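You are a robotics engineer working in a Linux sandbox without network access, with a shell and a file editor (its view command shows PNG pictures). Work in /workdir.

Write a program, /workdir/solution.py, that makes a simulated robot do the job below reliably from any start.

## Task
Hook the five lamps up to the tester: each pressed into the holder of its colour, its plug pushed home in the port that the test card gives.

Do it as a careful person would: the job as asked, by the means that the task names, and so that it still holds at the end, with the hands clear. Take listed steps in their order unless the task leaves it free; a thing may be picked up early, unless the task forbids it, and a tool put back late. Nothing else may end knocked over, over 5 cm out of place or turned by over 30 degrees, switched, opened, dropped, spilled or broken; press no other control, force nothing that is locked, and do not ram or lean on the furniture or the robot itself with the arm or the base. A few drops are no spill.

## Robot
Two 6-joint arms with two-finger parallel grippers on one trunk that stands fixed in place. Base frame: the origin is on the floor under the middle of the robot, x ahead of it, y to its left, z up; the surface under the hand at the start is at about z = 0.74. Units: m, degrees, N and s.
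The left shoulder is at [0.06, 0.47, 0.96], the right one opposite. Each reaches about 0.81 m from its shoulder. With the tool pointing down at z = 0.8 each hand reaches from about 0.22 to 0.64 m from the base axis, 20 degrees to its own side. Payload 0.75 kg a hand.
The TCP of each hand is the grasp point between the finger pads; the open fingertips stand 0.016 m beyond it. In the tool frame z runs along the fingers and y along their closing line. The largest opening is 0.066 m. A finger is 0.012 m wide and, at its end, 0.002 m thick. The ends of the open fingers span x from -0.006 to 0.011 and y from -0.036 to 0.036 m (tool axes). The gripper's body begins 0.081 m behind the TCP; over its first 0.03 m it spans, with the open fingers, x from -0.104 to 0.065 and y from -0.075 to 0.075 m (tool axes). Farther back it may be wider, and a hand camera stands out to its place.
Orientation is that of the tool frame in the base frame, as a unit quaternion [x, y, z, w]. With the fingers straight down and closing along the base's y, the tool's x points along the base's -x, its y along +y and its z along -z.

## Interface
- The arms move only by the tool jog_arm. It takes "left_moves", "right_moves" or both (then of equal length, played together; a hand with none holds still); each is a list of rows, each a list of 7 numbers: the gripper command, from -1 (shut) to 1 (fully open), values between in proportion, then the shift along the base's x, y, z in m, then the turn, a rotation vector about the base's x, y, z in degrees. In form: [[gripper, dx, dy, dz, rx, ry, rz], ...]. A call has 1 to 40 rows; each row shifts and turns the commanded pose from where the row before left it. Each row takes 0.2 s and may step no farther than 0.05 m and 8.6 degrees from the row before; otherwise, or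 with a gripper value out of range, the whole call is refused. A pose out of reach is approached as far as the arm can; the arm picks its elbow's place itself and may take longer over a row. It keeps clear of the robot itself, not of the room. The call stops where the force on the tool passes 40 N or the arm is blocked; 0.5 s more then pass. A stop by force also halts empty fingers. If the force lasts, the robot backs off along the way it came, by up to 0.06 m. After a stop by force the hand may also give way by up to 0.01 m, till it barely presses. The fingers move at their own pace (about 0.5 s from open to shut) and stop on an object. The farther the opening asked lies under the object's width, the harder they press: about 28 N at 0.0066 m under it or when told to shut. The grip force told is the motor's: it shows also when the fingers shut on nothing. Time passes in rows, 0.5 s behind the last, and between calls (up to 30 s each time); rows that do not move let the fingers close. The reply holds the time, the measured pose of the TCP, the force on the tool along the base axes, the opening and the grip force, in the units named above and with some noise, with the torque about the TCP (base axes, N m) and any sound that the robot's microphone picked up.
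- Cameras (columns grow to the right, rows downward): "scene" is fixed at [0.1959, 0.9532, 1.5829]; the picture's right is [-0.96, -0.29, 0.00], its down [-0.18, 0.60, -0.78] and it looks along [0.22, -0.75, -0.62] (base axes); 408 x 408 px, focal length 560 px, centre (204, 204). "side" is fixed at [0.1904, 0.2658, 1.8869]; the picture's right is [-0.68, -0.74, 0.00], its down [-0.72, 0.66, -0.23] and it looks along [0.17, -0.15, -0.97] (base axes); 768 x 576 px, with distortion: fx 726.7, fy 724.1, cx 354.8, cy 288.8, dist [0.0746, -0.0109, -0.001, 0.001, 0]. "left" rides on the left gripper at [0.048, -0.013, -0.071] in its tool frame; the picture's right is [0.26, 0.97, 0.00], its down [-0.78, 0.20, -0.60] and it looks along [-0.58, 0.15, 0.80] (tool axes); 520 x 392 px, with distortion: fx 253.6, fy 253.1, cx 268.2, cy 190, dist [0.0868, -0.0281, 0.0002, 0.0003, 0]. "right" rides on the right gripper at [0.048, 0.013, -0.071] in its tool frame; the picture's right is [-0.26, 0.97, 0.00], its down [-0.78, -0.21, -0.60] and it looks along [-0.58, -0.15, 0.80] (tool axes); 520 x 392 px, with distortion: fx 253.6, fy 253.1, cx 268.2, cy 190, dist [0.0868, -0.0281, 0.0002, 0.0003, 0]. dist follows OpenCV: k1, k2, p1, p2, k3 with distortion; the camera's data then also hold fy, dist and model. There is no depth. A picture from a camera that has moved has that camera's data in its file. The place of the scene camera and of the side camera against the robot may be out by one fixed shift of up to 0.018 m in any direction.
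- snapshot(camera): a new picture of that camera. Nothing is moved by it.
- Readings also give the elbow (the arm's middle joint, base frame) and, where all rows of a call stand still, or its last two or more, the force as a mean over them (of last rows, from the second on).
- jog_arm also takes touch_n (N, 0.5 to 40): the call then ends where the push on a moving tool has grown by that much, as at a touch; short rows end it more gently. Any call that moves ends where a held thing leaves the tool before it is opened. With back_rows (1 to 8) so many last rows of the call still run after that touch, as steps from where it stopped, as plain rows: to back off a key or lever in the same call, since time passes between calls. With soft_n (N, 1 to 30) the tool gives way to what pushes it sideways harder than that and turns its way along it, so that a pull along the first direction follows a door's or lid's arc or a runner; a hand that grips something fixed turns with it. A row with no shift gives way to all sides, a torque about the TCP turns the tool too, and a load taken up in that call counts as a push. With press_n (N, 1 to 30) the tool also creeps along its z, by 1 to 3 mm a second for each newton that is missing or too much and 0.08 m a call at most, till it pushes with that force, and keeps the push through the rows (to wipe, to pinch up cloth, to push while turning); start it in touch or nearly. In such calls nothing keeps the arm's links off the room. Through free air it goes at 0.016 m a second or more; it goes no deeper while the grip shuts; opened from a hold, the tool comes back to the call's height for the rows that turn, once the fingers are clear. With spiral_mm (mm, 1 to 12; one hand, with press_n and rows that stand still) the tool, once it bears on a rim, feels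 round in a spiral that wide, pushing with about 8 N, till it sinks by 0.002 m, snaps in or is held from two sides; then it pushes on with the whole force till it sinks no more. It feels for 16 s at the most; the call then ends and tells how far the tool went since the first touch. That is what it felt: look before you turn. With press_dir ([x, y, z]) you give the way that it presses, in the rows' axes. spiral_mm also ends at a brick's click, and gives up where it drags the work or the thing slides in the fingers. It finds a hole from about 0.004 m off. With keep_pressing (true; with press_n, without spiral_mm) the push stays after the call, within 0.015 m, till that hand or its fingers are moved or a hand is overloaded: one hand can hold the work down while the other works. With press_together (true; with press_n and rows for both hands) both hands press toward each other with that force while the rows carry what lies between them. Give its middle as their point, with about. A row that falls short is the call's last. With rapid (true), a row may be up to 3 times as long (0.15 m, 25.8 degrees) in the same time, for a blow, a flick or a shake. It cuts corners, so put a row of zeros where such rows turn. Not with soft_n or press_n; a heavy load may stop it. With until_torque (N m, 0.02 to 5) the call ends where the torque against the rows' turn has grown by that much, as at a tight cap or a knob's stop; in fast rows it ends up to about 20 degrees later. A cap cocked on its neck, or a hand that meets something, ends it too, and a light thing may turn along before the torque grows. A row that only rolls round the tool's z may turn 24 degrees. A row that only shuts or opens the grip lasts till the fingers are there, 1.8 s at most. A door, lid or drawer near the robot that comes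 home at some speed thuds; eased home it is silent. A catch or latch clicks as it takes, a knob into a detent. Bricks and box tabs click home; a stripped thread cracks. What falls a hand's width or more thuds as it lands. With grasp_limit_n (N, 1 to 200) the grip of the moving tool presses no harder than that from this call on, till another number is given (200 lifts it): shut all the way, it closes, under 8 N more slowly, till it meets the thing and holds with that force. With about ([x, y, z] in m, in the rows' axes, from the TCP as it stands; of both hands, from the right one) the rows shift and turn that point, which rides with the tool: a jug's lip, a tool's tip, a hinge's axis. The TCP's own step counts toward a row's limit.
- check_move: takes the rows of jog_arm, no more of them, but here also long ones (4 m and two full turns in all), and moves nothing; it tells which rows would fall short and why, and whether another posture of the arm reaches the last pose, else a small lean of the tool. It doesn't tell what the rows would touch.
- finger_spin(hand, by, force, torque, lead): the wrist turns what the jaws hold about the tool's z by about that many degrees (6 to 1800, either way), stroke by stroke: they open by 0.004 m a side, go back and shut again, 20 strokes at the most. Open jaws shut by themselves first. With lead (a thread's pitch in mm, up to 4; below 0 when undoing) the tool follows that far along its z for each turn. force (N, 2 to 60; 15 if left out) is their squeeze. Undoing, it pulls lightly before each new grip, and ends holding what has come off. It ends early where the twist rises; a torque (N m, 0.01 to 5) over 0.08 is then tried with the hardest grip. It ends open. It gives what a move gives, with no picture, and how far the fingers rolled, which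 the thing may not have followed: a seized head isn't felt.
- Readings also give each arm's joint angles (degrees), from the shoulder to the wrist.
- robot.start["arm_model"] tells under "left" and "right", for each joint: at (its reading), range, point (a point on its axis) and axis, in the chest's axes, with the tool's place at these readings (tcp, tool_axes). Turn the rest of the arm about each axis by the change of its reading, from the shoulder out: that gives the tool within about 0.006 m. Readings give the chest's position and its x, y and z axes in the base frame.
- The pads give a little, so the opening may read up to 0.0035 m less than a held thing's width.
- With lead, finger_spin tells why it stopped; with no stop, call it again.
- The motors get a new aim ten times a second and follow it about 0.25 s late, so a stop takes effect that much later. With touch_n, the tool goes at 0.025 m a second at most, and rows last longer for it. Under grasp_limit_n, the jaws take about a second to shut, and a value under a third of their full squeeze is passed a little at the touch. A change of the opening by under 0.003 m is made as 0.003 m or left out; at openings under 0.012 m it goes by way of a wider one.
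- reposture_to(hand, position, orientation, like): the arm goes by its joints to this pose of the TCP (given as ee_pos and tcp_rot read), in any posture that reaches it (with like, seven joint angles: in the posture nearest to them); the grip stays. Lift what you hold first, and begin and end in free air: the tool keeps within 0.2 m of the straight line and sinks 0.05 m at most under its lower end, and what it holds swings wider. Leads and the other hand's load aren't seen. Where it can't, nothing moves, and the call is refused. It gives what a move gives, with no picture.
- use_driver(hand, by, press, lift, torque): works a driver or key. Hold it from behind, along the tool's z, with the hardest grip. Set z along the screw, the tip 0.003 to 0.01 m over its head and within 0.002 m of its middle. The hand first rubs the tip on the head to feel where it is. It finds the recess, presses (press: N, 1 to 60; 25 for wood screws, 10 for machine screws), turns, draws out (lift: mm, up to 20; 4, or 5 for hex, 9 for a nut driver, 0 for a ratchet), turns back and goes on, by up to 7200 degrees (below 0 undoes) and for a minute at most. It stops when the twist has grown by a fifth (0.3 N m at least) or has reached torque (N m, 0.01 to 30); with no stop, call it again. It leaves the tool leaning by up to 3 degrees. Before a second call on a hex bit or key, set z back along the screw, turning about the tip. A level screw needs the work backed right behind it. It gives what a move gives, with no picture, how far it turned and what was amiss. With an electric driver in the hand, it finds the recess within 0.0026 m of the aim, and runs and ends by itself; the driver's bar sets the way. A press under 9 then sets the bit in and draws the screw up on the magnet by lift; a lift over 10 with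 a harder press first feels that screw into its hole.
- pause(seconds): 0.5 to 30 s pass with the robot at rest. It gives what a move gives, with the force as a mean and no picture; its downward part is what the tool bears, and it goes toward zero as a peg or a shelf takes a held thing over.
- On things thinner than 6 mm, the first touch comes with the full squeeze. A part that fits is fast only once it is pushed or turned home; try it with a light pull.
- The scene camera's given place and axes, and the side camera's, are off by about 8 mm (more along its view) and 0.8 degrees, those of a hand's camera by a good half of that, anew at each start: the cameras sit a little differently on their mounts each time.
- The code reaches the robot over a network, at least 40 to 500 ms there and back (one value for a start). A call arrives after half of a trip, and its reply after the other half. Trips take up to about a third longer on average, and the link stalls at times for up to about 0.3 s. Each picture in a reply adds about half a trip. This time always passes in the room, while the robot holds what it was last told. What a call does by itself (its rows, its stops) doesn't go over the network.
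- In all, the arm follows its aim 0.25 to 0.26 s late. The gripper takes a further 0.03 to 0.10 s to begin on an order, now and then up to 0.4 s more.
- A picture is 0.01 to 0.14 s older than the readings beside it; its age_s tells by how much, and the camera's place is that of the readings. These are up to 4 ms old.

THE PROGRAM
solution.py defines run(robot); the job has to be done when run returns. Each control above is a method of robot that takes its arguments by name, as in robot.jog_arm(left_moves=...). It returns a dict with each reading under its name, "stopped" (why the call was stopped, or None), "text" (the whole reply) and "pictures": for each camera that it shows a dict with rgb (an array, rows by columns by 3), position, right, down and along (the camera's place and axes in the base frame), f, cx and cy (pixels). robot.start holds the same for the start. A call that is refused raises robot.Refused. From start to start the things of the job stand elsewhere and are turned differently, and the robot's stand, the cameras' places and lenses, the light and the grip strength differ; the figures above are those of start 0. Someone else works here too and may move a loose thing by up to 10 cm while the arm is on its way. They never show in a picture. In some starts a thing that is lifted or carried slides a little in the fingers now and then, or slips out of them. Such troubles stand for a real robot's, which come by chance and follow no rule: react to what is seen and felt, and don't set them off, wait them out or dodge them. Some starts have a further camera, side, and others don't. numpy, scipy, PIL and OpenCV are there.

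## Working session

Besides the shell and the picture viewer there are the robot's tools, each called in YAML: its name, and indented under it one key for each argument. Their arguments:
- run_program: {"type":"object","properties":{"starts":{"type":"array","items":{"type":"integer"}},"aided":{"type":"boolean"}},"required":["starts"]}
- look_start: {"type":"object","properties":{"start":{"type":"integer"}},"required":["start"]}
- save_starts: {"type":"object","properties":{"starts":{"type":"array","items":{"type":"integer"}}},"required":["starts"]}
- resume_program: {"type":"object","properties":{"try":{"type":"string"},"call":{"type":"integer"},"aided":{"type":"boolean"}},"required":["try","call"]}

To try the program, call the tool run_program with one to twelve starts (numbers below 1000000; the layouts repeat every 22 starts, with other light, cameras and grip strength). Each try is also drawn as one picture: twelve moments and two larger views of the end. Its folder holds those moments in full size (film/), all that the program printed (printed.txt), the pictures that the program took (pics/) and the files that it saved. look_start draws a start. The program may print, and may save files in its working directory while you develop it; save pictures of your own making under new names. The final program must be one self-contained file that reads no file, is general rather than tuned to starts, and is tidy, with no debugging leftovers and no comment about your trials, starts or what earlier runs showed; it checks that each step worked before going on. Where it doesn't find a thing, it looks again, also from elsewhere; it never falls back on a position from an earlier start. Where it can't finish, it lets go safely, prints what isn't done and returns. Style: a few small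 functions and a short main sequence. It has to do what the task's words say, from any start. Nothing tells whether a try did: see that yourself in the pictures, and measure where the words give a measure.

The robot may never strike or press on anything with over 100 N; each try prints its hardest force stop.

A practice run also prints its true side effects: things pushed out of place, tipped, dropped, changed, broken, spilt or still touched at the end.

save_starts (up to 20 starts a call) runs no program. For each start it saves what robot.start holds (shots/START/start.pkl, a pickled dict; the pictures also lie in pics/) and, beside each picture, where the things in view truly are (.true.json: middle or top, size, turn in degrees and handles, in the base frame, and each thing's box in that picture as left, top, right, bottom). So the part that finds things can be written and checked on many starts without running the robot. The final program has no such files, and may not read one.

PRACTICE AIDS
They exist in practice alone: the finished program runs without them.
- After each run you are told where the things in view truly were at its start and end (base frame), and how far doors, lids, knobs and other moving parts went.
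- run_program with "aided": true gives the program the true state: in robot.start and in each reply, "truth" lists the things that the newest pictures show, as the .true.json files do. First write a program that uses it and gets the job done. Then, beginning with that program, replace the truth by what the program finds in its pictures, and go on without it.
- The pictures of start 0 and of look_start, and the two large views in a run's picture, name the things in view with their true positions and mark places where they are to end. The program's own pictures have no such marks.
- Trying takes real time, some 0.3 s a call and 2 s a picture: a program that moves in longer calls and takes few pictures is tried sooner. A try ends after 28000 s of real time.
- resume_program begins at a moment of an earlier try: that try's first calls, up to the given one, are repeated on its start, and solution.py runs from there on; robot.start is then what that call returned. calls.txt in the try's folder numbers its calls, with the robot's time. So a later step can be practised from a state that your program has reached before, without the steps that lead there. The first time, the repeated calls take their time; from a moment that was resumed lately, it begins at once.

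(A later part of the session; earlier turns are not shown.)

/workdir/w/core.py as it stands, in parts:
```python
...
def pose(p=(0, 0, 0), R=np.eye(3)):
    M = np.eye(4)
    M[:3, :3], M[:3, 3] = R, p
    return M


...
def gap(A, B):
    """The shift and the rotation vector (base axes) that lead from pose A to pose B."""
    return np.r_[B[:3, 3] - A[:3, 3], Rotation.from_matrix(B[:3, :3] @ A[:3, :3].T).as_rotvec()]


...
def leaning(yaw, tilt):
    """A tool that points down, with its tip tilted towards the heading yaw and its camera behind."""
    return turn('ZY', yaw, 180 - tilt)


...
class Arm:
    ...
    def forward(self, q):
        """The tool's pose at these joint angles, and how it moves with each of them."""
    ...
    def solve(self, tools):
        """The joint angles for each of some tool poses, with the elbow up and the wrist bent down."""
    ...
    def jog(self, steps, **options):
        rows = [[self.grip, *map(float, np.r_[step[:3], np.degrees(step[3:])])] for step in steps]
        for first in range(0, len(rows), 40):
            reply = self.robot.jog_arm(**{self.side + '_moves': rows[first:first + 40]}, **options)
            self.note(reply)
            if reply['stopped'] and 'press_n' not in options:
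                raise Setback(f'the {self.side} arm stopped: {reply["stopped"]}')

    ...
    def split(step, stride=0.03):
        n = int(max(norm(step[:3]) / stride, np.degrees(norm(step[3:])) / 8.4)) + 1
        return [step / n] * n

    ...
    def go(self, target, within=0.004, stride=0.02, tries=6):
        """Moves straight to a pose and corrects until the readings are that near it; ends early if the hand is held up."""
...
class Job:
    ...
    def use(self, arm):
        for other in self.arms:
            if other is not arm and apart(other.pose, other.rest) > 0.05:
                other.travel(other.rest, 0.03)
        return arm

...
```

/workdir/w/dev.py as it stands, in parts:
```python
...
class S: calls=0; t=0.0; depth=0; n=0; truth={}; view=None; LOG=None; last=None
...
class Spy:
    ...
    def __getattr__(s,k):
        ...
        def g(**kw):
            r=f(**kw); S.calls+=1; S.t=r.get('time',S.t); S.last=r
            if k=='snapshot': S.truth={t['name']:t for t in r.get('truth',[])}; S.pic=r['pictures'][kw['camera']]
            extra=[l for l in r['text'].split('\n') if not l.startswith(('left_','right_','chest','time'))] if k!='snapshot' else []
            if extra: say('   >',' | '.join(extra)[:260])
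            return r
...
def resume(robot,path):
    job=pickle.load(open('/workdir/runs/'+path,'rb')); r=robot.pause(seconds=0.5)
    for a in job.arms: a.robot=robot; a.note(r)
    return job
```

run_program:
  starts: [19]
  aided: true

```text
start 19: the program ran to its end; ended at 1865 s after 1012 calls; force stops 30, the hardest at 49 N; side effects: none; picture: runs/016_start19/film.png
truly, at the start (base frame, m): orange lamp lead middle [0.378, 0.119, 0.747]; orange plate lamp middle [0.514, 0.155, 0.774], turned -97.0 degrees; orange lamp plug middle [0.322, -0.025, 0.746], turned -98.0 degrees; red lamp lead middle [0.383, -0.247, 0.747]; red plate lamp middle [0.536, -0.272, 0.774], turned -90.0 degrees; red lamp plug middle [0.311, -0.126, 0.746], turned -97.0 degrees; white lamp lead middle [0.361, 0.275, 0.747]; white plate lamp middle [0.526, 0.264, 0.774], turned -97.0 degrees; white lamp plug middle [0.238, 0.206, 0.746], turned 56.0 degrees; blue lamp lead middle [0.37, -0.319, 0.747]; blue plate lamp middle [0.536, -0.327, 0.774], turned -90.0 degrees; blue lamp plug middle [0.256, -0.236, 0.746], turned 123.0 degrees; green lamp lead middle [0.365, 0.202, 0.747]; green plate lamp middle [0.52, 0.209, 0.774], turned -97.0 degrees; green lamp plug middle [0.28, 0.091, 0.746], turned -89.0 degrees; lamp tester middle [0.504, -0.041, 0.768], turned -102.0 degrees
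truly, at the end (base frame, m): orange lamp lead middle [0.476, 0.066, 0.763]; orange plate lamp middle [0.513, 0.089, 0.75], turned 155.0 degrees; orange lamp plug middle [0.529, -0.024, 0.766], turned -141.0 degrees; red lamp lead middle [0.467, -0.057, 0.78]; red plate lamp middle [0.609, -0.048, 0.807], turned -101.0 degrees; red lamp plug middle [0.433, 0.032, 0.746], turned 155.0 degrees; white lamp lead middle [0.47, -0.017, 0.766]; white plate lamp middle [0.572, -0.077, 0.809], turned -112.0 degrees; white lamp plug middle [0.453, -0.081, 0.766], turned 167.0 degrees; blue lamp lead middle [0.484, 0.003, 0.767]; blue plate lamp middle [0.534, -0.107, 0.807], turned -140.0 degrees; blue lamp plug middle [0.566, 0.007, 0.766], turned 161.0 degrees; green lamp lead middle [0.491, -0.019, 0.764]; green plate lamp middle [0.496, -0.137, 0.807], turned -159.0 degrees; green lamp plug middle [0.489, -0.051, 0.766], turned -136.0 degrees; brown kit mailer right inner wall middle [0.365, 0.508, 0.741], turned to 0.0 degrees (shut 90.0, open 0.0)
truly, parts that move: brown kit mailer right inner wall turns from 90 (shut) to 0 (open) degrees: 0 at the start, 0 to 0 on the way, 0 at the end; brown kit mailer right front ear turns from 90 (shut) to 0 (open) degrees: -0 at the start, -0 to -0 on the way, -0 at the end
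/workdir/w/core.py:183: RuntimeWarning: divide by zero encountered in scalar divide
  size = norm(sigma[:3]) * view.f[0] / apart(view.camera, guess)
the green plug is not where it was; trying again
the green plug is not where it was; trying again
the green plug is not where it was; trying again
the green plug is not where it was; trying again
the green plug is not where it was; trying again
the green plug is not where it was; trying again
the right arm stopped: stopped in row 1 (right hand): the force on the tool passed its limit at 40 N (the readings are from after the stop); the commanded pose is now the measured one; trying again
the red plug is not where it was; trying again
the red plug is not where it was; trying again
the tester does not show from near by; trying again
the tester does not show from near by; trying again
the left arm stopped: stopped in row 2 (left hand): the force on the tool passed its limit at 44 N (the readings are from after the stop); the commanded pose is now the measured one; trying again
the left arm stopped: stopped in row 2 (left hand): the force on the tool passed its limit at 42 N (the readings are from after the stop); the commanded pose is now the measured one; trying again
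the left arm stopped: stopped in row 3 (left hand): the force on the tool passed its limit at 48 N (the readings are from after the stop); the commanded pose is now the measured one; trying again
the left arm stopped: stopped in row 3 (left hand): the force on the tool passed its limit at 42 N (the readings are from after the stop); the commanded pose is now the measured one; trying again
the left arm stopped: stopped in row 3 (left hand): the force on the tool passed its limit at 40 N (the readings are from after the stop); the commanded pose is now the measured one; trying again
the orange plug did not find its socket; trying again
the orange plug is not where it was; trying again
the white lamp is not where it was; trying again
the white lamp is not where it was; trying again
the white plug is not where it was; trying again
the white plug is not where it was; trying again
the white plug is not where it was; trying again
the white plug is not where it was; trying again
the white plug is not where it was; trying again
the white plug is not where it was; trying again
Not done: orange lamp, red plug, white plug, green plug
```

```bash
cd /workdir; wc -l runs/016_start19/log.txt; head -120 runs/016_start19/log.txt | cut -c1-190
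```

```text
2089 runs/016_start19/log.txt
   0     0 find_tester 
   1     4     > left joints allow a turn about the tool's z of: [160.0, -180.0]
   2     6     > right joints allow a turn about the tool's z of: [130.0, -210.0]
   3     6    fit finger 0.92 (349,-70,1036 h-165 e-19) d[0.6 0.1 -0.7 0.0 0.0 0.0] 
   3     6  #1 look right [420. -63. 985.] [ 53.  27.  68. -12.  70.  41.]
   3     6    fit tester 0.93 (509,-44,792 h-11 e1) d[-0.7 7.7 -3.5 -1.0 -0.9 -2.3] 
   3     6 find_tester -> (509,-44,792 h-11 e1)['orange', 'red', 'white', 'blue', 'green']
   3     6 read_card 
   4    11     > right joints allow a turn about the tool's z of: [130.0, -210.0]
   5    11  #2 look right [ 515. -171.  982.] [ 38.  27.  68. -13.  69.  40.]
   6    16     > right joints allow a turn about the tool's z of: [180.0, -160.0]
   7    20     > left joints allow a turn about the tool's z of: [200.0, -140.0]
   8    20    fit finger 0.87 (436,122,1031 h164 e-19) d[9.4 -7.0 -10.7 -0.2 0.1 0.3] 
   8    20  #3 look left [518. 121. 974.] [40. 34. 58. -9. 71. 27.]
   8    20 read_card -> {'orange': 2, 'red': 0, 'white': 4, 'blue': 1, 'green': 3}
   8    20 survey 
   9    25     > left joints allow a turn about the tool's z of: [160.0, -180.0]
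  10    28     > right joints allow a turn about the tool's z of: [150.0, -190.0]
  11    28  #4 look right [ 487. -318.  964.] [21. 15. 90. -4. 67. 22.]
  11    28    fit red lamp 0.79 (537,-275,757 h-159 e-89) d[5.2 1.3 -0.7 -0.0 0.8 -0.3] 
  11    28    fit red lamp 0.58 (526,-281,754 h-155 e-1) d[-4.1 2.3 3.2 -0.1 1.2 12.8] 
  11    28    fit white lamp 0.27 (511,-268,750 h48 e0) FAIL
  11    28    fit white lamp 0.42 (642,-100,750 h12 e0) FAIL
  11    28    fit white lamp 0.21 (494,-418,750 h-24 e0) FAIL
  11    28    fit white lamp 0.16 (500,-202,806 h-156 e0) FAIL
  11    28    fit blue lamp 0.88 (538,-331,757 h-125 e-89) d[4.6 -1.2 0.1 0.0 0.6 -0.8] 
  11    28    fit blue lamp 0.57 (525,-323,758 h157 e-6) d[-2.3 -2.7 7.7 -0.0 6.5 0.8] 
  11    28    fit white plug 0.43 (558,-403,746 h24 e0) FAIL
  11    28    fit white plug 0.37 (619,-120,746 h-132 e0) FAIL
  11    28    fit white plug 0.36 (596,-403,746 h24 e0) FAIL
  11    28    fit white plug 0.33 (543,-162,801 h48 e0) FAIL
  12    34     > right joints allow a turn about the tool's z of: [100.0, -240.0]
  13    34  #5 look right [ 259. -162.  971.] [ 62.   1. 107. -10.  68.  66.]
  13    34    fit orange lamp 0.35 (323,-7,750 h84 e0) FAIL
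  13    34    fit white lamp 0.30 (313,-139,750 h-84 e0) FAIL
  13    34    fit white lamp 0.18 (310,-132,762 h0 e-90) FAIL
  13    34    fit white lamp 0.25 (317,-150,750 h-48 e0) FAIL
  13    34    fit white lamp 0.26 (313,-123,750 h60 e0) FAIL
  13    34    fit green lamp 0.40 (458,-115,806 h120 e0) FAIL
  13    34    fit orange plug 0.57 (321,-44,745 h-98 e3) d[-3.3 0.1 -1.5 0.8 -3.0 -2.4] 
  13    34    fit red plug 0.85 (317,-118,740 h89 e0) d[-0.8 0.6 -6.2 -3.1 -0.5 5.3] 
  13    34    fit white plug 0.35 (277,-291,746 h-60 e0) FAIL
  13    34    fit white plug 0.90 (313,-118,747 h92 e4) d[-11.1 -16.2 1.1 -6.1 -2.4 -28.1] 
  13    34    fit white plug 0.39 (278,-403,746 h156 e0) FAIL
  13    34    fit blue plug 0.87 (262,-232,740 h90 e2) d[-5.0 0.9 -5.9 -6.3 -2.3 6.0] 
  13    34    fit blue plug 0.39 (494,-91,801 h-24 e0) FAIL
  14    43     > right joints allow a turn about the tool's z of: [180.0, -160.0]
  15    46     > left joints allow a turn about the tool's z of: [240.0, -100.0]
  16    46  #6 look left [220. 162. 965.] [ 68.  -1. 111. -10.  68.  72.]
  16    46    fit orange lamp 0.82 (502,164,761 h40 e-89) d[0.9 0.4 6.4 -0.0 -1.0 0.9] 
  16    46    fit orange lamp 0.39 (307,19,750 h96 e0) FAIL
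  16    46    fit orange lamp 0.37 (491,41,806 h-84 e0) FAIL
  16    46    fit white lamp 0.20 (467,98,750 h-48 e0) FAIL
  16    46    fit white lamp 0.24 (458,96,750 h12 e0) FAIL
  16    46    fit white lamp 0.24 (263,120,750 h132 e0) FAIL
  16    46    fit white lamp 0.24 (268,98,762 h0 e-90) FAIL
  16    46    fit green lamp 0.39 (269,125,750 h96 e0) FAIL
  16    46    fit green lamp 0.76 (504,217,765 h46 e-89) d[-3.3 -0.6 8.4 -0.0 -0.9 0.9] 
  16    46    fit white plug 0.71 (231,203,745 h-97 e1) d[-2.3 0.5 -1.4 2.4 -1.3 -0.9] 
  16    46    fit white plug 0.38 (304,40,746 h108 e0) FAIL
  16    46    fit white plug 0.50 (464,137,747 h83 e0) d[0.3 -0.3 0.6 -0.0 -0.5 -1.0] 
  16    46    fit green plug 0.81 (275,86,739 h-97 e3) d[0.3 2.6 -7.1 2.0 -2.6 -0.8] 
  17    56     > left joints allow a turn about the tool's z of: [200.0, -140.0]
  18    56  #7 look left [489. 251. 967.] [29. 20. 81. -4. 70. 30.]
  18    56    fit white lamp 0.83 (521,266,759 h-166 e-88) d[3.2 0.3 1.0 0.0 1.5 -0.4] 
  18    56    fit white lamp 0.22 (551,435,750 h96 e0) FAIL
  18    56    fit white lamp 0.48 (508,259,755 h-156 e1) d[-4.1 2.8 4.7 -0.0 -0.6 -0.4] 
  18    56    fit white lamp 0.27 (554,440,762 h0 e-90) FAIL
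  18    56 survey -> ol(502,164,761 h40 e-89) rl(537,-275,757 h-159 e-89) wl(521,266,759 h-166 e-88) bl(538,-331,757 h-125 e-89) gl(504,217,765 h46 e-89) op(321,-44,745 h-98 e3) rp(317,-118,
  18    56 order -> ('green', 'blue', 'red', 'orange', 'white')
  18    56 mount =========== green lamp
  18    56  plan -> left cost 3.14 angle 135 rolls 0,10 goal (0,0,0 h0 e-90)
  19    67     > left joints allow a turn about the tool's z of: [290.0, -60.0]
  20    67  #8 look left [438. 214. 861.] [ 48.  18. 121. -82.  33. 117.]
  20    67    fit green lamp 0.86 (528,224,760 h160 e-87) d[1.7 -0.1 8.1 -0.0 4.0 0.3] 
  20    67    fit green lamp 0.41 (563,228,750 h180 e0) FAIL
  20    67    fit green lamp 0.86 (529,224,760 h162 e-87) d[2.0 0.0 -10.8 -0.0 4.2 0.2] 
  20    67    fit green lamp 0.42 (587,230,750 h180 e0) FAIL
  20    67    fit orange lamp 0.94 (523,168,759 h147 e-86) d[2.8 -0.0 7.1 0.0 4.3 1.2] 
  20    67    fit orange lamp 0.33 (542,166,750 h156 e0) FAIL
  20    67    fit orange lamp 0.37 (560,158,750 h168 e0) FAIL
  20    67    fit white lamp 0.79 (532,280,762 h179 e-86) d[0.1 -2.1 4.5 -0.0 2.1 0.4] 
  20    67    fit white lamp 0.44 (549,165,750 h96 e0) FAIL
  20    67    fit white lamp 0.25 (559,299,750 h144 e0) FAIL
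  20    67    fit white lamp 0.36 (573,286,750 h-72 e0) FAIL
  20    67    fit tester 0.80 (517,-33,790 h-13 e-1) d[6.4 13.2 -1.6 0.6 1.5 -1.3] 
  20    67  plan -> left cost 3.13 angle 140 rolls 0,30 goal (0,-98,0 h0 e-90)
  20    67  pick 
  21    73       > left joints allow a turn about the tool's z of: [300.0, -50.0]
  22    73   #9 look left [498. 222. 810.] [ 40.  31. 112. -93.  29. 123.]
  22    73     fit green lamp 0.80 (527,221,763 h164 e-86) d[-2.5 -3.0 -1.5 -0.0 0.6 -0.0] 
  23    74       > left joints allow a turn about the tool's z of: [290.0, -50.0]
  24    75       > left joints allow a turn about the tool's z of: [290.0, -50.0]
  25    76       > left joints allow a turn about the tool's z of: [290.0, -50.0]
  26    77       > left joints allow a turn about the tool's z of: [290.0, -50.0]
  27    78       > left joints allow a turn about the tool's z of: [290.0, -50.0]
  27    78   go -> off [-0.5 1.6 -0.9 -0.1 0.0 0.1]
  28    79      > left joints allow a turn about the tool's z of: [290.0, -50.0]
  28    79  pick -> opening 0.0198 off [-2.4 0.0 0.9 0.0 -0.0 0.0]
  29    80     > left joints allow a turn about the tool's z of: [280.0, -60.0]
  29    80  line_up 
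  30    84      > left joints allow a turn about the tool's z of: [230.0, -110.0]
  31    85       > left joints allow a turn about the tool's z of: [240.0, -110.0]
  32    85   #10 look left [415. -63. 869.] [ 60.  39.  82. -54.  16.  65.]
  32    85     fit tester 0.63 (514,-27,791 h-10 e-1) d[-4.7 4.3 1.2 1.5 0.2 2.1] 
  32    85     fit green lamp 0.53 (418,-66,841 h-51 e-86) d[-0.7 0.5 -0.8 -0.0 -3.6 0.1] 
  33    94       > left joints allow a turn about the tool's z of: [190.0, -150.0]
  34    95       > left joints allow a turn about the tool's z of: [200.0, -150.0]
  35    96       > left joints allow a turn about the tool's z of: [200.0, -150.0]
  36    96   #11 look left [ 496. -122.  840.] [ 57.  68.  29. -19.  41.  26.]
  36    96     fit tester 0.65 (509,-31,791 h-11 e-2) d[-3.7 -4.7 -0.0 -0.4 0.7 -0.9] 
  36    96     fit green lamp 0.53 (498,-122,812 h121 e-85) d[-0.3 -0.1 -1.0 0.0 3.4 0.5] 
  37    98       > left joints allow a turn about the tool's z of: [200.0, -140.0]
  38    98   #12 look left [ 488. -126.  839.] [ 57.  65.  37. -21.  33.  29.]
  38    98     fit tester 0.69 (510,-31,791 h-11 e-2) d[0.2 0.7 0.6 0.3 0.1 0.1] 
  38    98     fit green lamp 0.53 (490,-128,811 h131 e-88) d[-0.1 0.0 -0.1 0.0 0.5 0.4] 
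  39    99       > left joints allow a turn about the tool's z of: [200.0, -140.0]
  40   100       > left joints allow a turn about the tool's z of: [200.0, -140.0]
  41   101       > left joints allow a turn about the tool's z of: [200.0, -140.0]
  42   102       > left joints allow a turn about the tool's z of: [200.0, -140.0]
```

```bash
cd /workdir/w; sed -i "s/if not l.startswith(('left_','right_','chest','time'))\]/if not l.startswith(('left_','right_','chest','time','left j','right j'))]/" dev.py
cat > lg.py <<'E'
"""lg.py RUN [from to [level]]  level 0 key events, 1 + looks & good fits, 2 all"""
import sys,glob,re
for d in sorted(glob.glob('/workdir/runs/'+sys.argv[1])):
  a,b=(int(sys.argv[2]),int(sys.argv[3])) if len(sys.argv)>3 else (0,99999); lv=int(sys.argv[4]) if len(sys.argv)>4 else 0
  n=''
  for l in open(d+'/log.txt'):
    try: c=int(l[:4])
    except ValueError: print(l.rstrip()); continue
    t=re.sub(' +',' ',l[10:].strip())
    if t.startswith('#'): n=t.split()[0]
    if not a<=c<=b or 'joints allow' in t and '|' not in t: continue
    t=re.sub(r"\w+ joints allow[^|]*\|?",'',t)
    if lv<2 and (t.startswith('fit') and 'FAIL' in t and 'tester' not in t): continue
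    if lv<1 and (t.startswith(('fit','#','go ->','line_up','find_tester','read_card','survey','recover','mount ->')) or t=='pick' or re.match(r'(find \w+ \w+|press \d+ N)$',t)): continue
    print(c,n if lv<1 else '',t[:170])
E
python3 lg.py '016*' 18 330
```

```text
18 #7 order -> ('green', 'blue', 'red', 'orange', 'white')
18 #7 mount =========== green lamp
18 #7 plan -> left cost 3.14 angle 135 rolls 0,10 goal (0,0,0 h0 e-90)
20 #8 plan -> left cost 3.13 angle 140 rolls 0,30 goal (0,-98,0 h0 e-90)
28 #9 pick -> opening 0.0198 off [-2.4 0.0 0.9 0.0 -0.0 0.0]
44 #12 push [-19.2 -1.9 0.7 0.1 0.0 0.2]
45 #12 >  the left tool went since the first touch: [-0.0022, 0.0004, -0.0035]
45 #12 press -> went 6.7 mm in 19.1s F [-1.9 3.7 11.3]
45 #12 push -> False snapped False [-13.0 -3.4 6.7 0.4 -5.3 -1.1]
59 #15 push [-19.7 2.4 1.9 -0.4 -0.3 -0.3]
60 #15 >  the left tool went since the first touch: [-0.0002, -0.0008, -0.006] | stopped in row 2 (left hand): it sank and bears again, or is held from two sides; the commanded 
60 #15 press -> went 9.8 mm in 4.0s F [-7.3 14.5 0.7]
61 #15 press -> went 1.1 mm in 2.0s F [-8.7 12.1 15.8]
62 #15 > left hand out of reach, approached as far as the arm can: row 4 (row 4: joint 2 at its end (1 is at the shoulder); short by 0.0 m and 0.0 degrees) | 
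62 #15 press -> went 1.3 mm in 1.4s F [ 0.2 -1. 12.8]
63 #15 > left hand out of reach, approached as far as the arm can: row 2 (row 2: joint 2 at its end (1 is at the shoulder); short by 0.0 m and 0.0 degrees) | 
63 #15 press -> went 0.5 mm in 1.0s F [ 5.3 -8.1 12. ]
64 #15 > left hand out of reach, approached as far as the arm can: row 2 (row 2: joint 2 at its end (1 is at the shoulder); short by 0.0 m and 0.0 degrees) | 
64 #15 press -> went 0.3 mm in 1.1s F [ 6. -9. 13.2]
65 #15 > left hand out of reach, approached as far as the arm can: row 1 (row 1: joint 2 at its end (1 is at the shoulder); short by 0.0 m and 0.0 degrees) | 
65 #15 press -> went 0.5 mm in 0.8s F [ 9.1 -13.5 12.3]
65 #15 push -> True snapped False [-6.7 1.8 17.2 0.4 -7.2 -0.6]
68 #16 seated -> None true [0.493, -0.142, 0.814] tilt 30 rel [ 10.2 -101.1 46. ] tester [0.504, -0.041] -102.0
68 #16 plan -> right cost 0.56 angle 115 rolls -20,-10 goal (0,-98,0 h0 e-90)
71 #17 plan -> right cost 0.51 angle 115 rolls -20,-10 goal (0,-98,0 h0 e-90)
79 #18 pick -> opening 0.0198 off [0.1 -0.0 -2.1 -0.0 -0.0 -0.0]
87 #20 push [-17.0 -0.1 0.3 0.0 -0.1 0.3]
88 #20 >  the right tool went since the first touch: [-0.0005, -0.0005, -0.0016] | heard: snap | stopped in row 2 (right hand): it sank and bears again, or is held from two side
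88 #20 press -> went 17.9 mm in 16.3s F [4. 4.4 2. ]
88 #20 push -> True snapped True [0.7 0.9 3.0 1.7 -2.2 0.7]
91 #21 seated -> True true [0.485, -0.135, 0.807] tilt 0 rel [ 1. -95.9 39. ] tester [0.504, -0.041] -102.0
91 #21 mount =========== green plug
94 #22 find -> (263,93,743 h158 e2)true [0.277, 0.078, 0.746] tilt 90
94 #22 plan -> left cost 2.64 angle 25 rolls 0,-10 goal (-55,-49,-30 h0 e0)
96 #23 plan -> left cost 2.61 angle 25 rolls 0,-10 goal (-55,-49,-30 h0 e0)
104 #24 pick -> opening 0.0108 off [0.8 0.0 -0.6 0.0 0.0 0.0]
118 #27 push [-12.9 0.5 -1.4 -0.1 0.1 0.3]
119 #27 >  the left tool went since the first touch: [0.0008, -0.0052, -0.001] | stops so far: 1, the hardest at 40 N | stopped in row 2 (left hand): the force on the tool passed
119 #27 press -> went 5.4 mm in 3.1s F [ 1.6 -2.6 0.2]
119 #27 push -> False snapped False [-7.8 -9.8 5.3 -0.5 1.4 -0.1]
120 #27 >  stops so far: 1, the hardest at 40 N
121 #27 >  stops so far: 1, the hardest at 40 N
122 #27 >  stops so far: 1, the hardest at 40 N
124 #28 >  stops so far: 1, the hardest at 40 N
125 #28 >  stops so far: 1, the hardest at 40 N
127 #29 >  stops so far: 1, the hardest at 40 N
129 #30 >  stops so far: 1, the hardest at 40 N
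130 #30 >  stops so far: 1, the hardest at 40 N
131 #30 >  stops so far: 1, the hardest at 40 N
131 #30 push [-12.8 0.2 -0.2 0.3 -0.2 -0.1]
132 #30 >  the left tool went since the first touch: [-0.0004, -0.0056, -0.0043] | stops so far: 2, the hardest at 40 N | stopped in row 2 (left hand): the force on the tool pass
132 #30 press -> went 3.9 mm in 4.6s F [ 0.7 -0.5 0.2]
132 #30 push -> False snapped False [-9.5 -14.2 3.4 0.4 1.9 -1.8]
133 #30 >  stops so far: 2, the hardest at 40 N
134 #30 >  stops so far: 2, the hardest at 40 N
135 #30 >  stops so far: 2, the hardest at 40 N
137 #31 >  stops so far: 2, the hardest at 40 N
138 #31 >  stops so far: 2, the hardest at 40 N
140 #32 >  stops so far: 2, the hardest at 40 N
142 #33 >  stops so far: 2, the hardest at 40 N
142 #33 push [-12.6 -0.3 0.2 -0.3 -0.1 0.4]
143 #33 >  the left tool went since the first touch: [0.0025, -0.0007, 0.0001] | stops so far: 3, the hardest at 40 N | stopped in row 2 (left hand): the force on the tool passed
143 #33 press -> went 8.7 mm in 3.0s F [ 9.4 -14.4 2.4]
144 #33 >  stops so far: 4, the hardest at 40 N | stopped in row 4 (left hand): the force on the tool passed its limit at 40 N (the readings are from after the stop); the command
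144 #33 press -> went 1.8 mm in 1.3s F [ 11.4 -17.5 -0.2]
145 #33 > left hand out of reach, approached as far as the arm can: row 4 (row 4: joint 2 at its end (1 is at the shoulder); short by 0.0 m and 0.0 degrees) |  stops so far: 5, t
145 #33 press -> went 1.8 mm in 1.3s F [ 11.1 -18.2 0.9]
146 #33 > left hand out of reach, approached as far as the arm can: row 2 (row 2: joint 2 at its end (1 is at the shoulder); short by 0.0 m and 0.0 degrees) |  stops so far: 5, t
146 #33 press -> went 0.1 mm in 1.0s F [-15.3 22.3 1.7]
147 #33 > left hand out of reach, approached as far as the arm can: row 1 (row 1: joint 2 at its end (1 is at the shoulder); short by 0.0 m and 0.0 degrees) |  stops so far: 5, t
147 #33 press -> went 0.1 mm in 0.8s F [-15.6 23.6 2. ]
148 #33 > left hand out of reach, approached as far as the arm can: row 1 (row 1: joint 2 at its end (1 is at the shoulder); short by 0.0 m and 0.0 degrees) |  stops so far: 5, t
148 #33 press -> went 0.0 mm in 0.8s F [-15.5 22.3 2.2]
148 #33 push -> True snapped False [-1.5 -4.2 -1.1 2.8 5.0 0.4]
149 #33 >  stops so far: 5, the hardest at 40 N
150 #33 >  stops so far: 5, the hardest at 40 N
151 #34 seated -> False true [0.427, -0.078, 0.767] tilt 88 rel [-72.7 -48.4 -1. ] tester [0.507, -0.043] -100.0
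151 #34 plan -> right cost 0.99 angle 30 rolls 0,0 goal (-55,-49,-30 h0 e0)
152 #34 > left hand out of reach, approached as far as the arm can: row 3 (row 3: the arm is stretched; short by 0.01 m and 0.0 degrees) |  stops so far: 5, the hardest at 40 N
153 #34 >  stops so far: 5, the hardest at 40 N
154 #34 >  stops so far: 5, the hardest at 40 N
156 #35 >  stops so far: 5, the hardest at 40 N
157 #35 >  stops so far: 5, the hardest at 40 N
158 #36 find -> (450,-85,752 h-9 e-2)true [0.427, -0.078, 0.767] tilt 88 rel [-72.7 -48.4 -1. ] tester [0.507, -0.043] -100.0
158 #36 plan -> right cost 0.94 angle 30 rolls 0,0 goal (-55,-49,-30 h0 e0)
159 #36 >  stops so far: 5, the hardest at 40 N
160 #36 >  stops so far: 5, the hardest at 40 N
162 #37 >  stops so far: 5, the hardest at 40 N
163 #38 find -> (450,-84,750 h-8 e-2)true [0.427, -0.078, 0.767] tilt 88 rel [-72.7 -48.4 -1. ] tester [0.507, -0.043] -100.0
163 #38 plan -> right cost 0.91 angle 30 rolls 0,0 goal (-55,-49,-30 h0 e0)
164 #38 >  stops so far: 5, the hardest at 40 N
165 #38 >  stops so far: 5, the hardest at 40 N
167 #39 >  stops so far: 5, the hardest at 40 N
168 #40 find -> (451,-84,750 h-8 e-2)true [0.427, -0.078, 0.767] tilt 88 rel [-72.7 -48.4 -1. ] tester [0.507, -0.043] -100.0
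168 #40 plan -> right cost 0.96 angle 30 rolls 0,0 goal (-55,-49,-30 h0 e0)
169 #40 >  stops so far: 5, the hardest at 40 N
170 #40 >  stops so far: 5, the hardest at 40 N
172 #41 >  stops so far: 5, the hardest at 40 N
173 #42 find -> (450,-83,751 h-8 e-2)true [0.427, -0.078, 0.767] tilt 88 rel [-72.7 -48.4 -1. ] tester [0.507, -0.043] -100.0
173 #42 plan -> right cost 0.94 angle 30 rolls 0,0 goal (-55,-49,-30 h0 e0)
174 #42 >  stops so far: 5, the hardest at 40 N
175 #42 >  stops so far: 5, the hardest at 40 N
177 #43 >  stops so far: 5, the hardest at 40 N
178 #44 find -> (451,-84,751 h-8 e-1)true [0.427, -0.078, 0.767] tilt 88 rel [-72.7 -48.4 -1. ] tester [0.507, -0.043] -100.0
178 #44 plan -> right cost 0.96 angle 30 rolls 0,0 goal (-55,-49,-30 h0 e0)
179 #44 >  stops so far: 5, the hardest at 40 N
180 #44 >  stops so far: 5, the hardest at 40 N
181 #45 mount =========== blue lamp
181 #45 plan -> right cost 0.86 angle 115 rolls 0,0 goal (0,-49,0 h0 e-90)
182 #45 >  stops so far: 5, the hardest at 40 N
183 #45 >  stops so far: 5, the hardest at 40 N
184 #46 plan -> right cost 0.77 angle 115 rolls 0,0 goal (0,-49,0 h0 e-90)
185 #46 >  stops so far: 5, the hardest at 40 N
187 #47 >  stops so far: 5, the hardest at 40 N
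188 #47 >  stops so far: 5, the hardest at 40 N
189 #47 >  stops so far: 5, the hardest at 40 N
190 #47 >  stops so far: 5, the hardest at 40 N
191 #47 >  stops so far: 5, the hardest at 40 N
192 #47 >  stops so far: 5, the hardest at 40 N
192 #47 pick -> opening 0.0196 off [1.1 0.0 -0.4 0.0 -0.0 0.0]
193 #47 >  stops so far: 5, the hardest at 40 N
194 #47 >  stops so far: 5, the hardest at 40 N
195 #47 >  stops so far: 5, the hardest at 40 N
197 #48 >  stops so far: 5, the hardest at 40 N
198 #48 >  stops so far: 5, the hardest at 40 N
200 #49 >  stops so far: 5, the hardest at 40 N
201 #49 >  stops so far: 5, the hardest at 40 N
202 #49 >  stops so far: 5, the hardest at 40 N
203 #49 >  stops so far: 5, the hardest at 40 N
204 #49 >  stops so far: 5, the hardest at 40 N
205 #49 >  stops so far: 5, the hardest at 40 N
205 #49 push [-14.8 -1.0 -1.5 -0.2 0.3 -0.1]
206 #49 >  the right tool went since the first touch: [0.0001, -0.0004, -0.0002] | stops so far: 5, the hardest at 40 N
206 #49 press -> went 11.7 mm in 18.4s F [-6.6 -8.4 9.8]
207 #49 >  stops so far: 5, the hardest at 40 N
207 #49 press -> went 0.2 mm in 2.0s F [ 1.4 2. 16.1]
208 #49 >  stops so far: 5, the hardest at 40 N
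208 #49 press -> went 0.4 mm in 1.9s F [-1.8 -1.8 20.1]
209 #49 >  heard: snap | stops so far: 5, the hardest at 40 N
209 #49 press -> went 1.1 mm in 2.0s F [-4.8 -1.6 22.5]
209 #49 push -> True snapped True [-1.5 0.8 1.6 0.3 -1.4 0.9]
210 #49 >  stops so far: 5, the hardest at 40 N
211 #49 >  stops so far: 5, the hardest at 40 N
212 #50 seated -> True true [0.498, -0.09, 0.807] tilt 0 rel [ -0.7 -47.8 39. ] tester [0.507, -0.043] -100.0
212 #50 mount =========== blue plug
213 #50 >  stops so far: 5, the hardest at 40 N
214 #51 find -> (252,-230,743 h165 e3)true [0.259, -0.228, 0.746] tilt 89
214 #51 plan -> right cost 1.39 angle 25 rolls 0,10 goal (-55,49,-30 h0 e0)
215 #51 >  stops so far: 5, the hardest at 40 N
216 #52 plan -> right cost 1.36 angle 25 rolls 0,10 goal (-55,49,-30 h0 e0)
217 #52 >  stops so far: 5, the hardest at 40 N
218 #52 >  stops so far: 5, the hardest at 40 N
220 #53 >  stops so far: 5, the hardest at 40 N
221 #53 >  stops so far: 5, the hardest at 40 N
222 #53 >  stops so far: 5, the hardest at 40 N
223 #53 >  stops so far: 5, the hardest at 40 N
224 #53 >  stops so far: 5, the hardest at 40 N
225 #53 >  stops so far: 5, the hardest at 40 N
225 #53 pick -> opening 0.0113 off [-0.5 0.0 0.1 0.0 0.0 0.0]
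226 #53 >  stops so far: 5, the hardest at 40 N
227 #53 >  stops so far: 5, the hardest at 40 N
229 #54 >  stops so far: 5, the hardest at 40 N
230 #54 >  stops so far: 5, the hardest at 40 N
232 #55 >  stops so far: 5, the hardest at 40 N
234 #56 >  stops so far: 5, the hardest at 40 N
235 #56 >  stops so far: 5, the hardest at 40 N
236 #56 >  stops so far: 5, the hardest at 40 N
237 #56 >  stops so far: 5, the hardest at 40 N
238 #56 >  stops so far: 5, the hardest at 40 N
239 #56 >  stops so far: 5, the hardest at 40 N
239 #56 push [-12.2 -0.0 0.5 0.4 -0.4 -0.1]
240 #56 >  the right tool went since the first touch: [0.0059, 0.0029, 0.001] | stops so far: 5, the hardest at 40 N | stopped in row 2 (right hand): it sank and bears again, or 
240 #56 press -> went 9.7 mm in 8.9s F [-2.3 -3.4 -0.3]
241 #56 >  stops so far: 5, the hardest at 40 N
241 #56 press -> went 1.5 mm in 2.0s F [-22.4 -22.2 5. ]
242 #56 >  stops so far: 5, the hardest at 40 N
242 #56 press -> went 3.8 mm in 2.0s F [-27.3 -23.1 4.8]
243 #56 > right hand out of reach, approached as far as the arm can: row 7 (row 7: joint 2 at its end (1 is at the shoulder); short by 0.0 m and 0.0 degrees) |  stops so far: 5, 
243 #56 press -> went 15.6 mm in 2.0s F [-26.2 -17.5 2.1]
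244 #56 > right hand out of reach, approached as far as the arm can: row 1 (row 1: joint 2 at its end (1 is at the shoulder); short by 0.0 m and 0.0 degrees) |  stops so far: 5, 
244 #56 press -> went 1.3 mm in 0.8s F [-26.1 -16.2 2.8]
245 #56 > right hand out of reach, approached as far as the arm can: row 1 (row 1: joint 2 at its end (1 is at the shoulder); short by 0.0 m and 0.0 degrees) |  stops so far: 5, 
245 #56 press -> went 0.0 mm in 0.8s F [-14.4 0.1 3.6]
245 #56 push -> True snapped False [17.7 42.4 -3.3 0.9 5.8 9.0]
246 #56 >  stops so far: 6, the hardest at 40 N | stopped in row 1 (right hand): the force on the tool passed its limit at 40 N (the readings are from after the stop); the comman
247 #56 >  stops so far: 6, the hardest at 40 N
248 #56 > right hand out of reach, approached as far as the arm can: row 3 (row 3: joint 2 at its end (1 is at the shoulder); short by 0.013 m and 0.0 degrees) |  stops so far: 6
249 #56 >  stops so far: 6, the hardest at 40 N
251 #57 >  stops so far: 6, the hardest at 40 N
253 #58 >  stops so far: 6, the hardest at 40 N
255 #59 >  stops so far: 6, the hardest at 40 N
257 #60 >  stops so far: 6, the hardest at 40 N
259 #61 >  stops so far: 6, the hardest at 40 N
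261 #62 >  stops so far: 6, the hardest at 40 N
263 #63 >  stops so far: 6, the hardest at 40 N
265 #64 >  stops so far: 6, the hardest at 40 N
267 #65 >  stops so far: 6, the hardest at 40 N
268 #66 find -> (484,47,742 h-20 e-2)true [0.466, 0.053, 0.746] tilt 90 rel [-80.7 71.6 -22. ] tester [0.519, -0.041] -109.0
268 #66 plan -> left cost 1.04 angle 25 rolls 0,0 goal (-55,49,-30 h0 e0)
269 #66 >  stops so far: 6, the hardest at 40 N
270 #66 >  stops so far: 6, the hardest at 40 N
271 #67 plan -> left cost 1.09 angle 25 rolls 0,0 goal (-55,49,-30 h0 e0)
272 #67 >  stops so far: 6, the hardest at 40 N
274 #68 >  stops so far: 6, the hardest at 40 N
275 #68 >  stops so far: 6, the hardest at 40 N
276 #68 >  stops so far: 6, the hardest at 40 N
277 #68 >  stops so far: 6, the hardest at 40 N
278 #68 >  stops so far: 6, the hardest at 40 N
279 #68 >  stops so far: 6, the hardest at 40 N
280 #68 >  stops so far: 6, the hardest at 40 N
280 #68 pick -> opening 0.011 off [-0.9 0.0 0.1 0.0 0.0 0.0]
281 #68 >  stops so far: 6, the hardest at 40 N
282 #68 >  stops so far: 6, the hardest at 40 N
283 #68 >  stops so far: 6, the hardest at 40 N
285 #69 >  stops so far: 6, the hardest at 40 N
286 #69 >  stops so far: 6, the hardest at 40 N
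288 #70 >  stops so far: 6, the hardest at 40 N
290 #71 >  stops so far: 6, the hardest at 40 N
291 #71 >  stops so far: 6, the hardest at 40 N
292 #71 >  stops so far: 6, the hardest at 40 N
293 #71 >  stops so far: 6, the hardest at 40 N
294 #71 >  stops so far: 6, the hardest at 40 N
295 #71 >  stops so far: 6, the hardest at 40 N
295 #71 push [-10.8 1.4 2.5 -0.2 -0.4 0.4]
296 #71 >  the left tool went since the first touch: [0.0043, -0.0016, -0.0006] | heard: snap | stops so far: 6, the hardest at 40 N | stopped in row 2 (left hand): it sank and b
296 #71 press -> went 10.6 mm in 5.9s F [-5.1 7.1 1.1]
296 #71 push -> True snapped True [-0.8 -0.9 0.4 0.7 1.7 -0.2]
297 #71 >  stops so far: 6, the hardest at 40 N
298 #71 >  stops so far: 6, the hardest at 40 N
299 #72 seated -> True true [0.469, 0.027, 0.767] tilt 87 rel [-69.4 48. -1. ] tester [0.519, -0.041] -109.0
299 #72 mount =========== red lamp
299 #72 plan -> right cost 1.79 angle 135 rolls 10,-30 goal (0,49,0 h0 e-90)
300 #72 >  stops so far: 6, the hardest at 40 N
301 #72 >  stops so far: 6, the hardest at 40 N
302 #73 plan -> right cost 1.81 angle 135 rolls 10,-30 goal (0,49,0 h0 e-90)
303 #73 >  stops so far: 6, the hardest at 40 N
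305 #74 >  stops so far: 6, the hardest at 40 N
306 #74 >  stops so far: 6, the hardest at 40 N
307 #74 >  stops so far: 6, the hardest at 40 N
308 #74 >  stops so far: 6, the hardest at 40 N
309 #74 >  stops so far: 6, the hardest at 40 N
310 #74 >  stops so far: 6, the hardest at 40 N
311 #74 >  stops so far: 6, the hardest at 40 N
312 #74 >  stops so far: 6, the hardest at 40 N
313 #74 >  stops so far: 6, the hardest at 40 N
313 #74 pick -> opening 0.0198 off [-0.4 0.0 0.5 -0.0 0.0 0.0]
314 #74 >  stops so far: 6, the hardest at 40 N
315 #74 >  stops so far: 6, the hardest at 40 N
316 #74 >  stops so far: 6, the hardest at 40 N
318 #75 >  stops so far: 6, the hardest at 40 N
319 #75 >  stops so far: 6, the hardest at 40 N
321 #76 >  stops so far: 6, the hardest at 40 N
322 #76 >  stops so far: 6, the hardest at 40 N
323 #76 >  stops so far: 6, the hardest at 40 N
324 #76 >  stops so far: 6, the hardest at 40 N
325 #76 >  stops so far: 6, the hardest at 40 N
326 #76 >  stops so far: 6, the hardest at 40 N
326 #76 push [-18.9 1.9 -0.5 -0.2 -0.4 -0.1]
327 #76 >  the right tool went since the first touch: [0.0007, -0.001, -0.0126] | stops so far: 6, the hardest at 40 N | stopped in row 2 (right hand): it sank and bears again, o
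327 #76 press -> went 16.6 mm in 5.1s F [-1.1 -0.2 0.5]
328 #76 >  stops so far: 6, the hardest at 40 N
328 #76 press -> went 1.0 mm in 2.0s F [-8.6 -6. 15.9]
329 #76 >  stops so far: 6, the hardest at 40 N
329 #76 press -> went 1.0 mm in 2.0s F [-12.9 -9.2 19. ]
330 #76 >  stops so far: 6, the hardest at 40 N
330 #76 press -> went 1.0 mm in 2.0s F [-18.2 -17.6 23.5]
```

```bash
cd /workdir/w
python3 - <<'E'
s=open('dev.py').read()
s=s.replace("'left j','right j'))]","'left j','right j','stops so far'))]")
open('dev.py','w').write(s)
s=open('lg.py').read()
s=s.replace("""    if lv<2""","""    t=re.sub(r"stops so far[^|]*\\|?",'',t); t=t.replace('(the readings are from after the stop)','').replace('the commanded pose is now the measured one','reset')
    if t.strip()=='>': continue
    if lv<2""")
open('lg.py','w').write(s)
E
cat > ../solution.py <<'E'
import sys; sys.path.insert(0,'/workdir/w')
import dev,pickle
from dev import *
def run(robot):
    job=Job(robot); D=[]
    for a in job.arms:
        s=np.sign(a.shoulder[1]); job.use(a) if False else None
        if s>0:
            o=job.arms[1]; 
        aim=a.pose.copy()
    aims={a.side:a.pose.copy() for a in job.arms}
    def to(a,M,tag,still=0):
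        A=aims[a.side]; g=gap(A,M); a.jog(a.split(g)+[np.zeros(6)]*still); aims[a.side]=M
        r=S.last; D.append((a.side,tag,a.solve(M[None])[0],a.solve(a.pose[None])[0],np.array(r[a.side+'_ft_force']),np.array(r[a.side+'_torque']),a.forward(a.solve(a.pose[None])[0])[1],a.joints,r['text'] if 'reach' in r['text'] else ''))
    def sweep(a,M):
        q0,q1=a.solve(np.array([aims[a.side],M])); p0=aims[a.side][:3,3]; path=[aims[a.side]]+[pose(p0+t*(M[:3,3]-p0),a.forward(q0+t*(q1-q0))[0][:3,:3]) for t in np.linspace(0,1,20)[1:]]
        a.jog([r for g in map(gap,path,path[1:]) for r in a.split(g)]); aims[a.side]=path[-1]
    for a in job.arms: a.robot=Spy(robot)
    for a in job.arms: sweep(a,a.rest)
    for a in job.arms:
        s=np.sign(a.shoulder[1])
        for k,M in enumerate((pose([0.42,s*0.03,0.92])@leaning(-s*10,30),pose([0.5,s*0.25,0.92])@leaning(0,25),pose([0.28,s*0.2,0.9])@leaning(-s*90,25))):
            sweep(a,M); q=a.solve(M[None])[0]; sg=np.array([1,1,-1,1,-1,1])
            for i,d in enumerate([2,.1,.1,.03,.03]+[-.3]*7+[-.05,-.05,0,3,-3]):
                q=q+np.radians(d)*sg; to(a,a.forward(q)[0],(k,i,d),15 if d==0 else 0)
        sweep(a,a.rest)
    pickle.dump(D,open('D.pkl','wb'))
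E
```

```text
(no output)
```

run_program:
  starts: [19,4,10]
  aided: true

```text
start 19: the program ran to its end; ended at 147 s after 112 calls; force stops 0; side effects: none; picture: runs/017_start19/film.png
truly, at the start (base frame, m): orange lamp lead middle [0.378, 0.119, 0.747]; orange plate lamp middle [0.514, 0.155, 0.774], turned -97.0 degrees; orange lamp plug middle [0.322, -0.025, 0.746], turned -98.0 degrees; red lamp lead middle [0.383, -0.247, 0.747]; red plate lamp middle [0.536, -0.272, 0.774], turned -90.0 degrees; red lamp plug middle [0.311, -0.126, 0.746], turned -97.0 degrees; white lamp lead middle [0.361, 0.275, 0.747]; white plate lamp middle [0.526, 0.264, 0.774], turned -97.0 degrees; white lamp plug middle [0.238, 0.206, 0.746], turned 56.0 degrees; blue lamp lead middle [0.37, -0.319, 0.747]; blue plate lamp middle [0.536, -0.327, 0.774], turned -90.0 degrees; blue lamp plug middle [0.256, -0.236, 0.746], turned 123.0 degrees; green lamp lead middle [0.365, 0.202, 0.747]; green plate lamp middle [0.52, 0.209, 0.774], turned -97.0 degrees; green lamp plug middle [0.28, 0.091, 0.746], turned -89.0 degrees; lamp tester middle [0.504, -0.041, 0.768], turned -102.0 degrees
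truly, at the end (base frame, m): orange lamp lead middle [0.378, 0.119, 0.747]; orange plate lamp middle [0.514, 0.155, 0.774], turned -97.0 degrees; orange lamp plug middle [0.322, -0.025, 0.746], turned -98.0 degrees; red lamp lead middle [0.383, -0.247, 0.747]; red plate lamp middle [0.536, -0.272, 0.774], turned -90.0 degrees; red lamp plug middle [0.311, -0.126, 0.746], turned -97.0 degrees; white lamp lead middle [0.361, 0.275, 0.747]; white plate lamp middle [0.526, 0.264, 0.774], turned -97.0 degrees; white lamp plug middle [0.238, 0.206, 0.746], turned 56.0 degrees; blue lamp lead middle [0.37, -0.319, 0.747]; blue plate lamp middle [0.536, -0.327, 0.774], turned -90.0 degrees; blue lamp plug middle [0.256, -0.236, 0.746], turned 123.0 degrees; green lamp lead middle [0.365, 0.202, 0.747]; green plate lamp middle [0.52, 0.209, 0.774], turned -97.0 degrees; green lamp plug middle [0.28, 0.091, 0.746], turned -89.0 degrees; brown kit mailer right front ear middle [0.273, 0.585, 0.741], turned to -0.0 degrees (shut 90.0, open 0.0)
truly, parts that move: brown kit mailer right inner wall turns from 90 (shut) to 0 (open) degrees: 0 at the start, 0 to 0 on the way, 0 at the end; brown kit mailer right front ear turns from 90 (shut) to 0 (open) degrees: -0 at the start, -0 to -0 on the way, -0 at the end

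start 4: the program ran to its end; ended at 163 s after 112 calls; force stops 0; side effects: none; picture: runs/017_start4/film.png
truly, at the start (base frame, m): orange lamp lead middle [0.391, 0.066, 0.747]; orange plate lamp middle [0.511, 0.139, 0.774], turned -80.0 degrees; orange lamp plug middle [0.378, -0.088, 0.746], turned -82.0 degrees; red lamp lead middle [0.317, -0.296, 0.747]; red plate lamp middle [0.461, -0.352, 0.774], turned -102.0 degrees; red lamp plug middle [0.271, -0.163, 0.746], turned -109.0 degrees; white lamp lead middle [0.329, 0.211, 0.747]; white plate lamp middle [0.492, 0.248, 0.774], turned -80.0 degrees; white lamp plug middle [0.231, 0.11, 0.746], turned 72.0 degrees; blue lamp lead middle [0.289, -0.364, 0.747]; blue plate lamp middle [0.45, -0.406, 0.774], turned -102.0 degrees; blue lamp plug middle [0.195, -0.259, 0.746], turned 111.0 degrees; green lamp lead middle [0.355, 0.143, 0.747]; green plate lamp middle [0.501, 0.193, 0.774], turned -80.0 degrees; green lamp plug middle [0.305, 0.011, 0.746], turned -72.0 degrees; lamp tester middle [0.491, -0.154, 0.768], turned -82.0 degrees
truly, at the end (base frame, m): orange lamp lead middle [0.391, 0.066, 0.747]; orange plate lamp middle [0.511, 0.139, 0.774], turned -80.0 degrees; orange lamp plug middle [0.378, -0.088, 0.746], turned -82.0 degrees; red lamp lead middle [0.317, -0.296, 0.747]; red plate lamp middle [0.461, -0.352, 0.774], turned -102.0 degrees; red lamp plug middle [0.271, -0.163, 0.746], turned -109.0 degrees; white lamp lead middle [0.329, 0.211, 0.747]; white plate lamp middle [0.492, 0.248, 0.774], turned -80.0 degrees; white lamp plug middle [0.231, 0.11, 0.746], turned 72.0 degrees; blue lamp lead middle [0.289, -0.364, 0.747]; blue plate lamp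 middle [0.45, -0.406, 0.774], turned -102.0 degrees; blue lamp plug middle [0.195, -0.259, 0.746], turned 111.0 degrees; green lamp lead middle [0.355, 0.143, 0.747]; green plate lamp middle [0.501, 0.193, 0.774], turned -80.0 degrees; green lamp plug middle [0.305, 0.011, 0.746], turned -72.0 degrees; brown kit mailer right outer wall middle [0.315, 0.478, 0.741], turned to 0.0 degrees (shut 90.0, open 0.0)
truly, parts that move: brown kit mailer right outer wall turns from 90 (shut) to 0 (open) degrees: 0 at the start, 0 to 0 on the way, 0 at the end

start 10: the program ran to its end; ended at 157 s after 112 calls; force stops 0; side effects: none; picture: runs/017_start10/film.png
truly, at the start (base frame, m): orange lamp lead middle [0.411, -0.034, 0.747]; orange plate lamp middle [0.543, 0.016, 0.774], turned -91.0 degrees; orange lamp plug middle [0.369, -0.182, 0.746], turned -92.0 degrees; red lamp lead middle [0.468, -0.357, 0.747]; red plate lamp middle [0.623, -0.36, 0.774], turned -82.0 degrees; red lamp plug middle [0.38, -0.248, 0.746], turned -89.0 degrees; white lamp lead middle [0.378, 0.121, 0.747]; white plate lamp middle [0.545, 0.126, 0.774], turned -91.0 degrees; white lamp plug middle [0.263, 0.04, 0.746], turned 61.0 degrees; blue lamp lead middle [0.466, -0.43, 0.747]; blue plate lamp middle [0.631, -0.414, 0.774], turned -82.0 degrees; blue lamp plug middle [0.341, -0.364, 0.746], turned 131.0 degrees; green lamp lead middle [0.39, 0.048, 0.747]; green plate lamp middle [0.544, 0.071, 0.774], turned -91.0 degrees; green lamp plug middle [0.316, -0.071, 0.746], turned -83.0 degrees; lamp rack middle [0.544, 0.071, 0.751], turned -91.0 degrees
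truly, at the end (base frame, m): orange lamp lead middle [0.411, -0.034, 0.747]; orange plate lamp middle [0.543, 0.016, 0.774], turned -91.0 degrees; orange lamp plug middle [0.369, -0.182, 0.746], turned -92.0 degrees; red lamp lead middle [0.468, -0.357, 0.747]; red plate lamp middle [0.623, -0.36, 0.774], turned -82.0 degrees; red lamp plug middle [0.38, -0.248, 0.746], turned -89.0 degrees; white lamp lead middle [0.378, 0.121, 0.747]; white plate lamp middle [0.545, 0.126, 0.774], turned -91.0 degrees; white lamp plug middle [0.263, 0.04, 0.746], turned 61.0 degrees; blue lamp lead middle [0.466, -0.43, 0.747]; blue plate lamp middle [0.631, -0.414, 0.774], turned -82.0 degrees; blue lamp plug middle [0.341, -0.364, 0.746], turned 131.0 degrees; green lamp lead middle [0.39, 0.048, 0.747]; green plate lamp middle [0.544, 0.071, 0.774], turned -91.0 degrees; green lamp plug middle [0.316, -0.071, 0.746], turned -83.0 degrees; brown kit mailer right front ear middle [0.273, 0.485, 0.741], turned to -0.0 degrees (shut 90.0, open 0.0)
truly, parts that move: brown kit mailer right front ear turns from 90 (shut) to 0 (open) degrees: -0 at the start, -0 to -0 on the way, -0 at the end
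```

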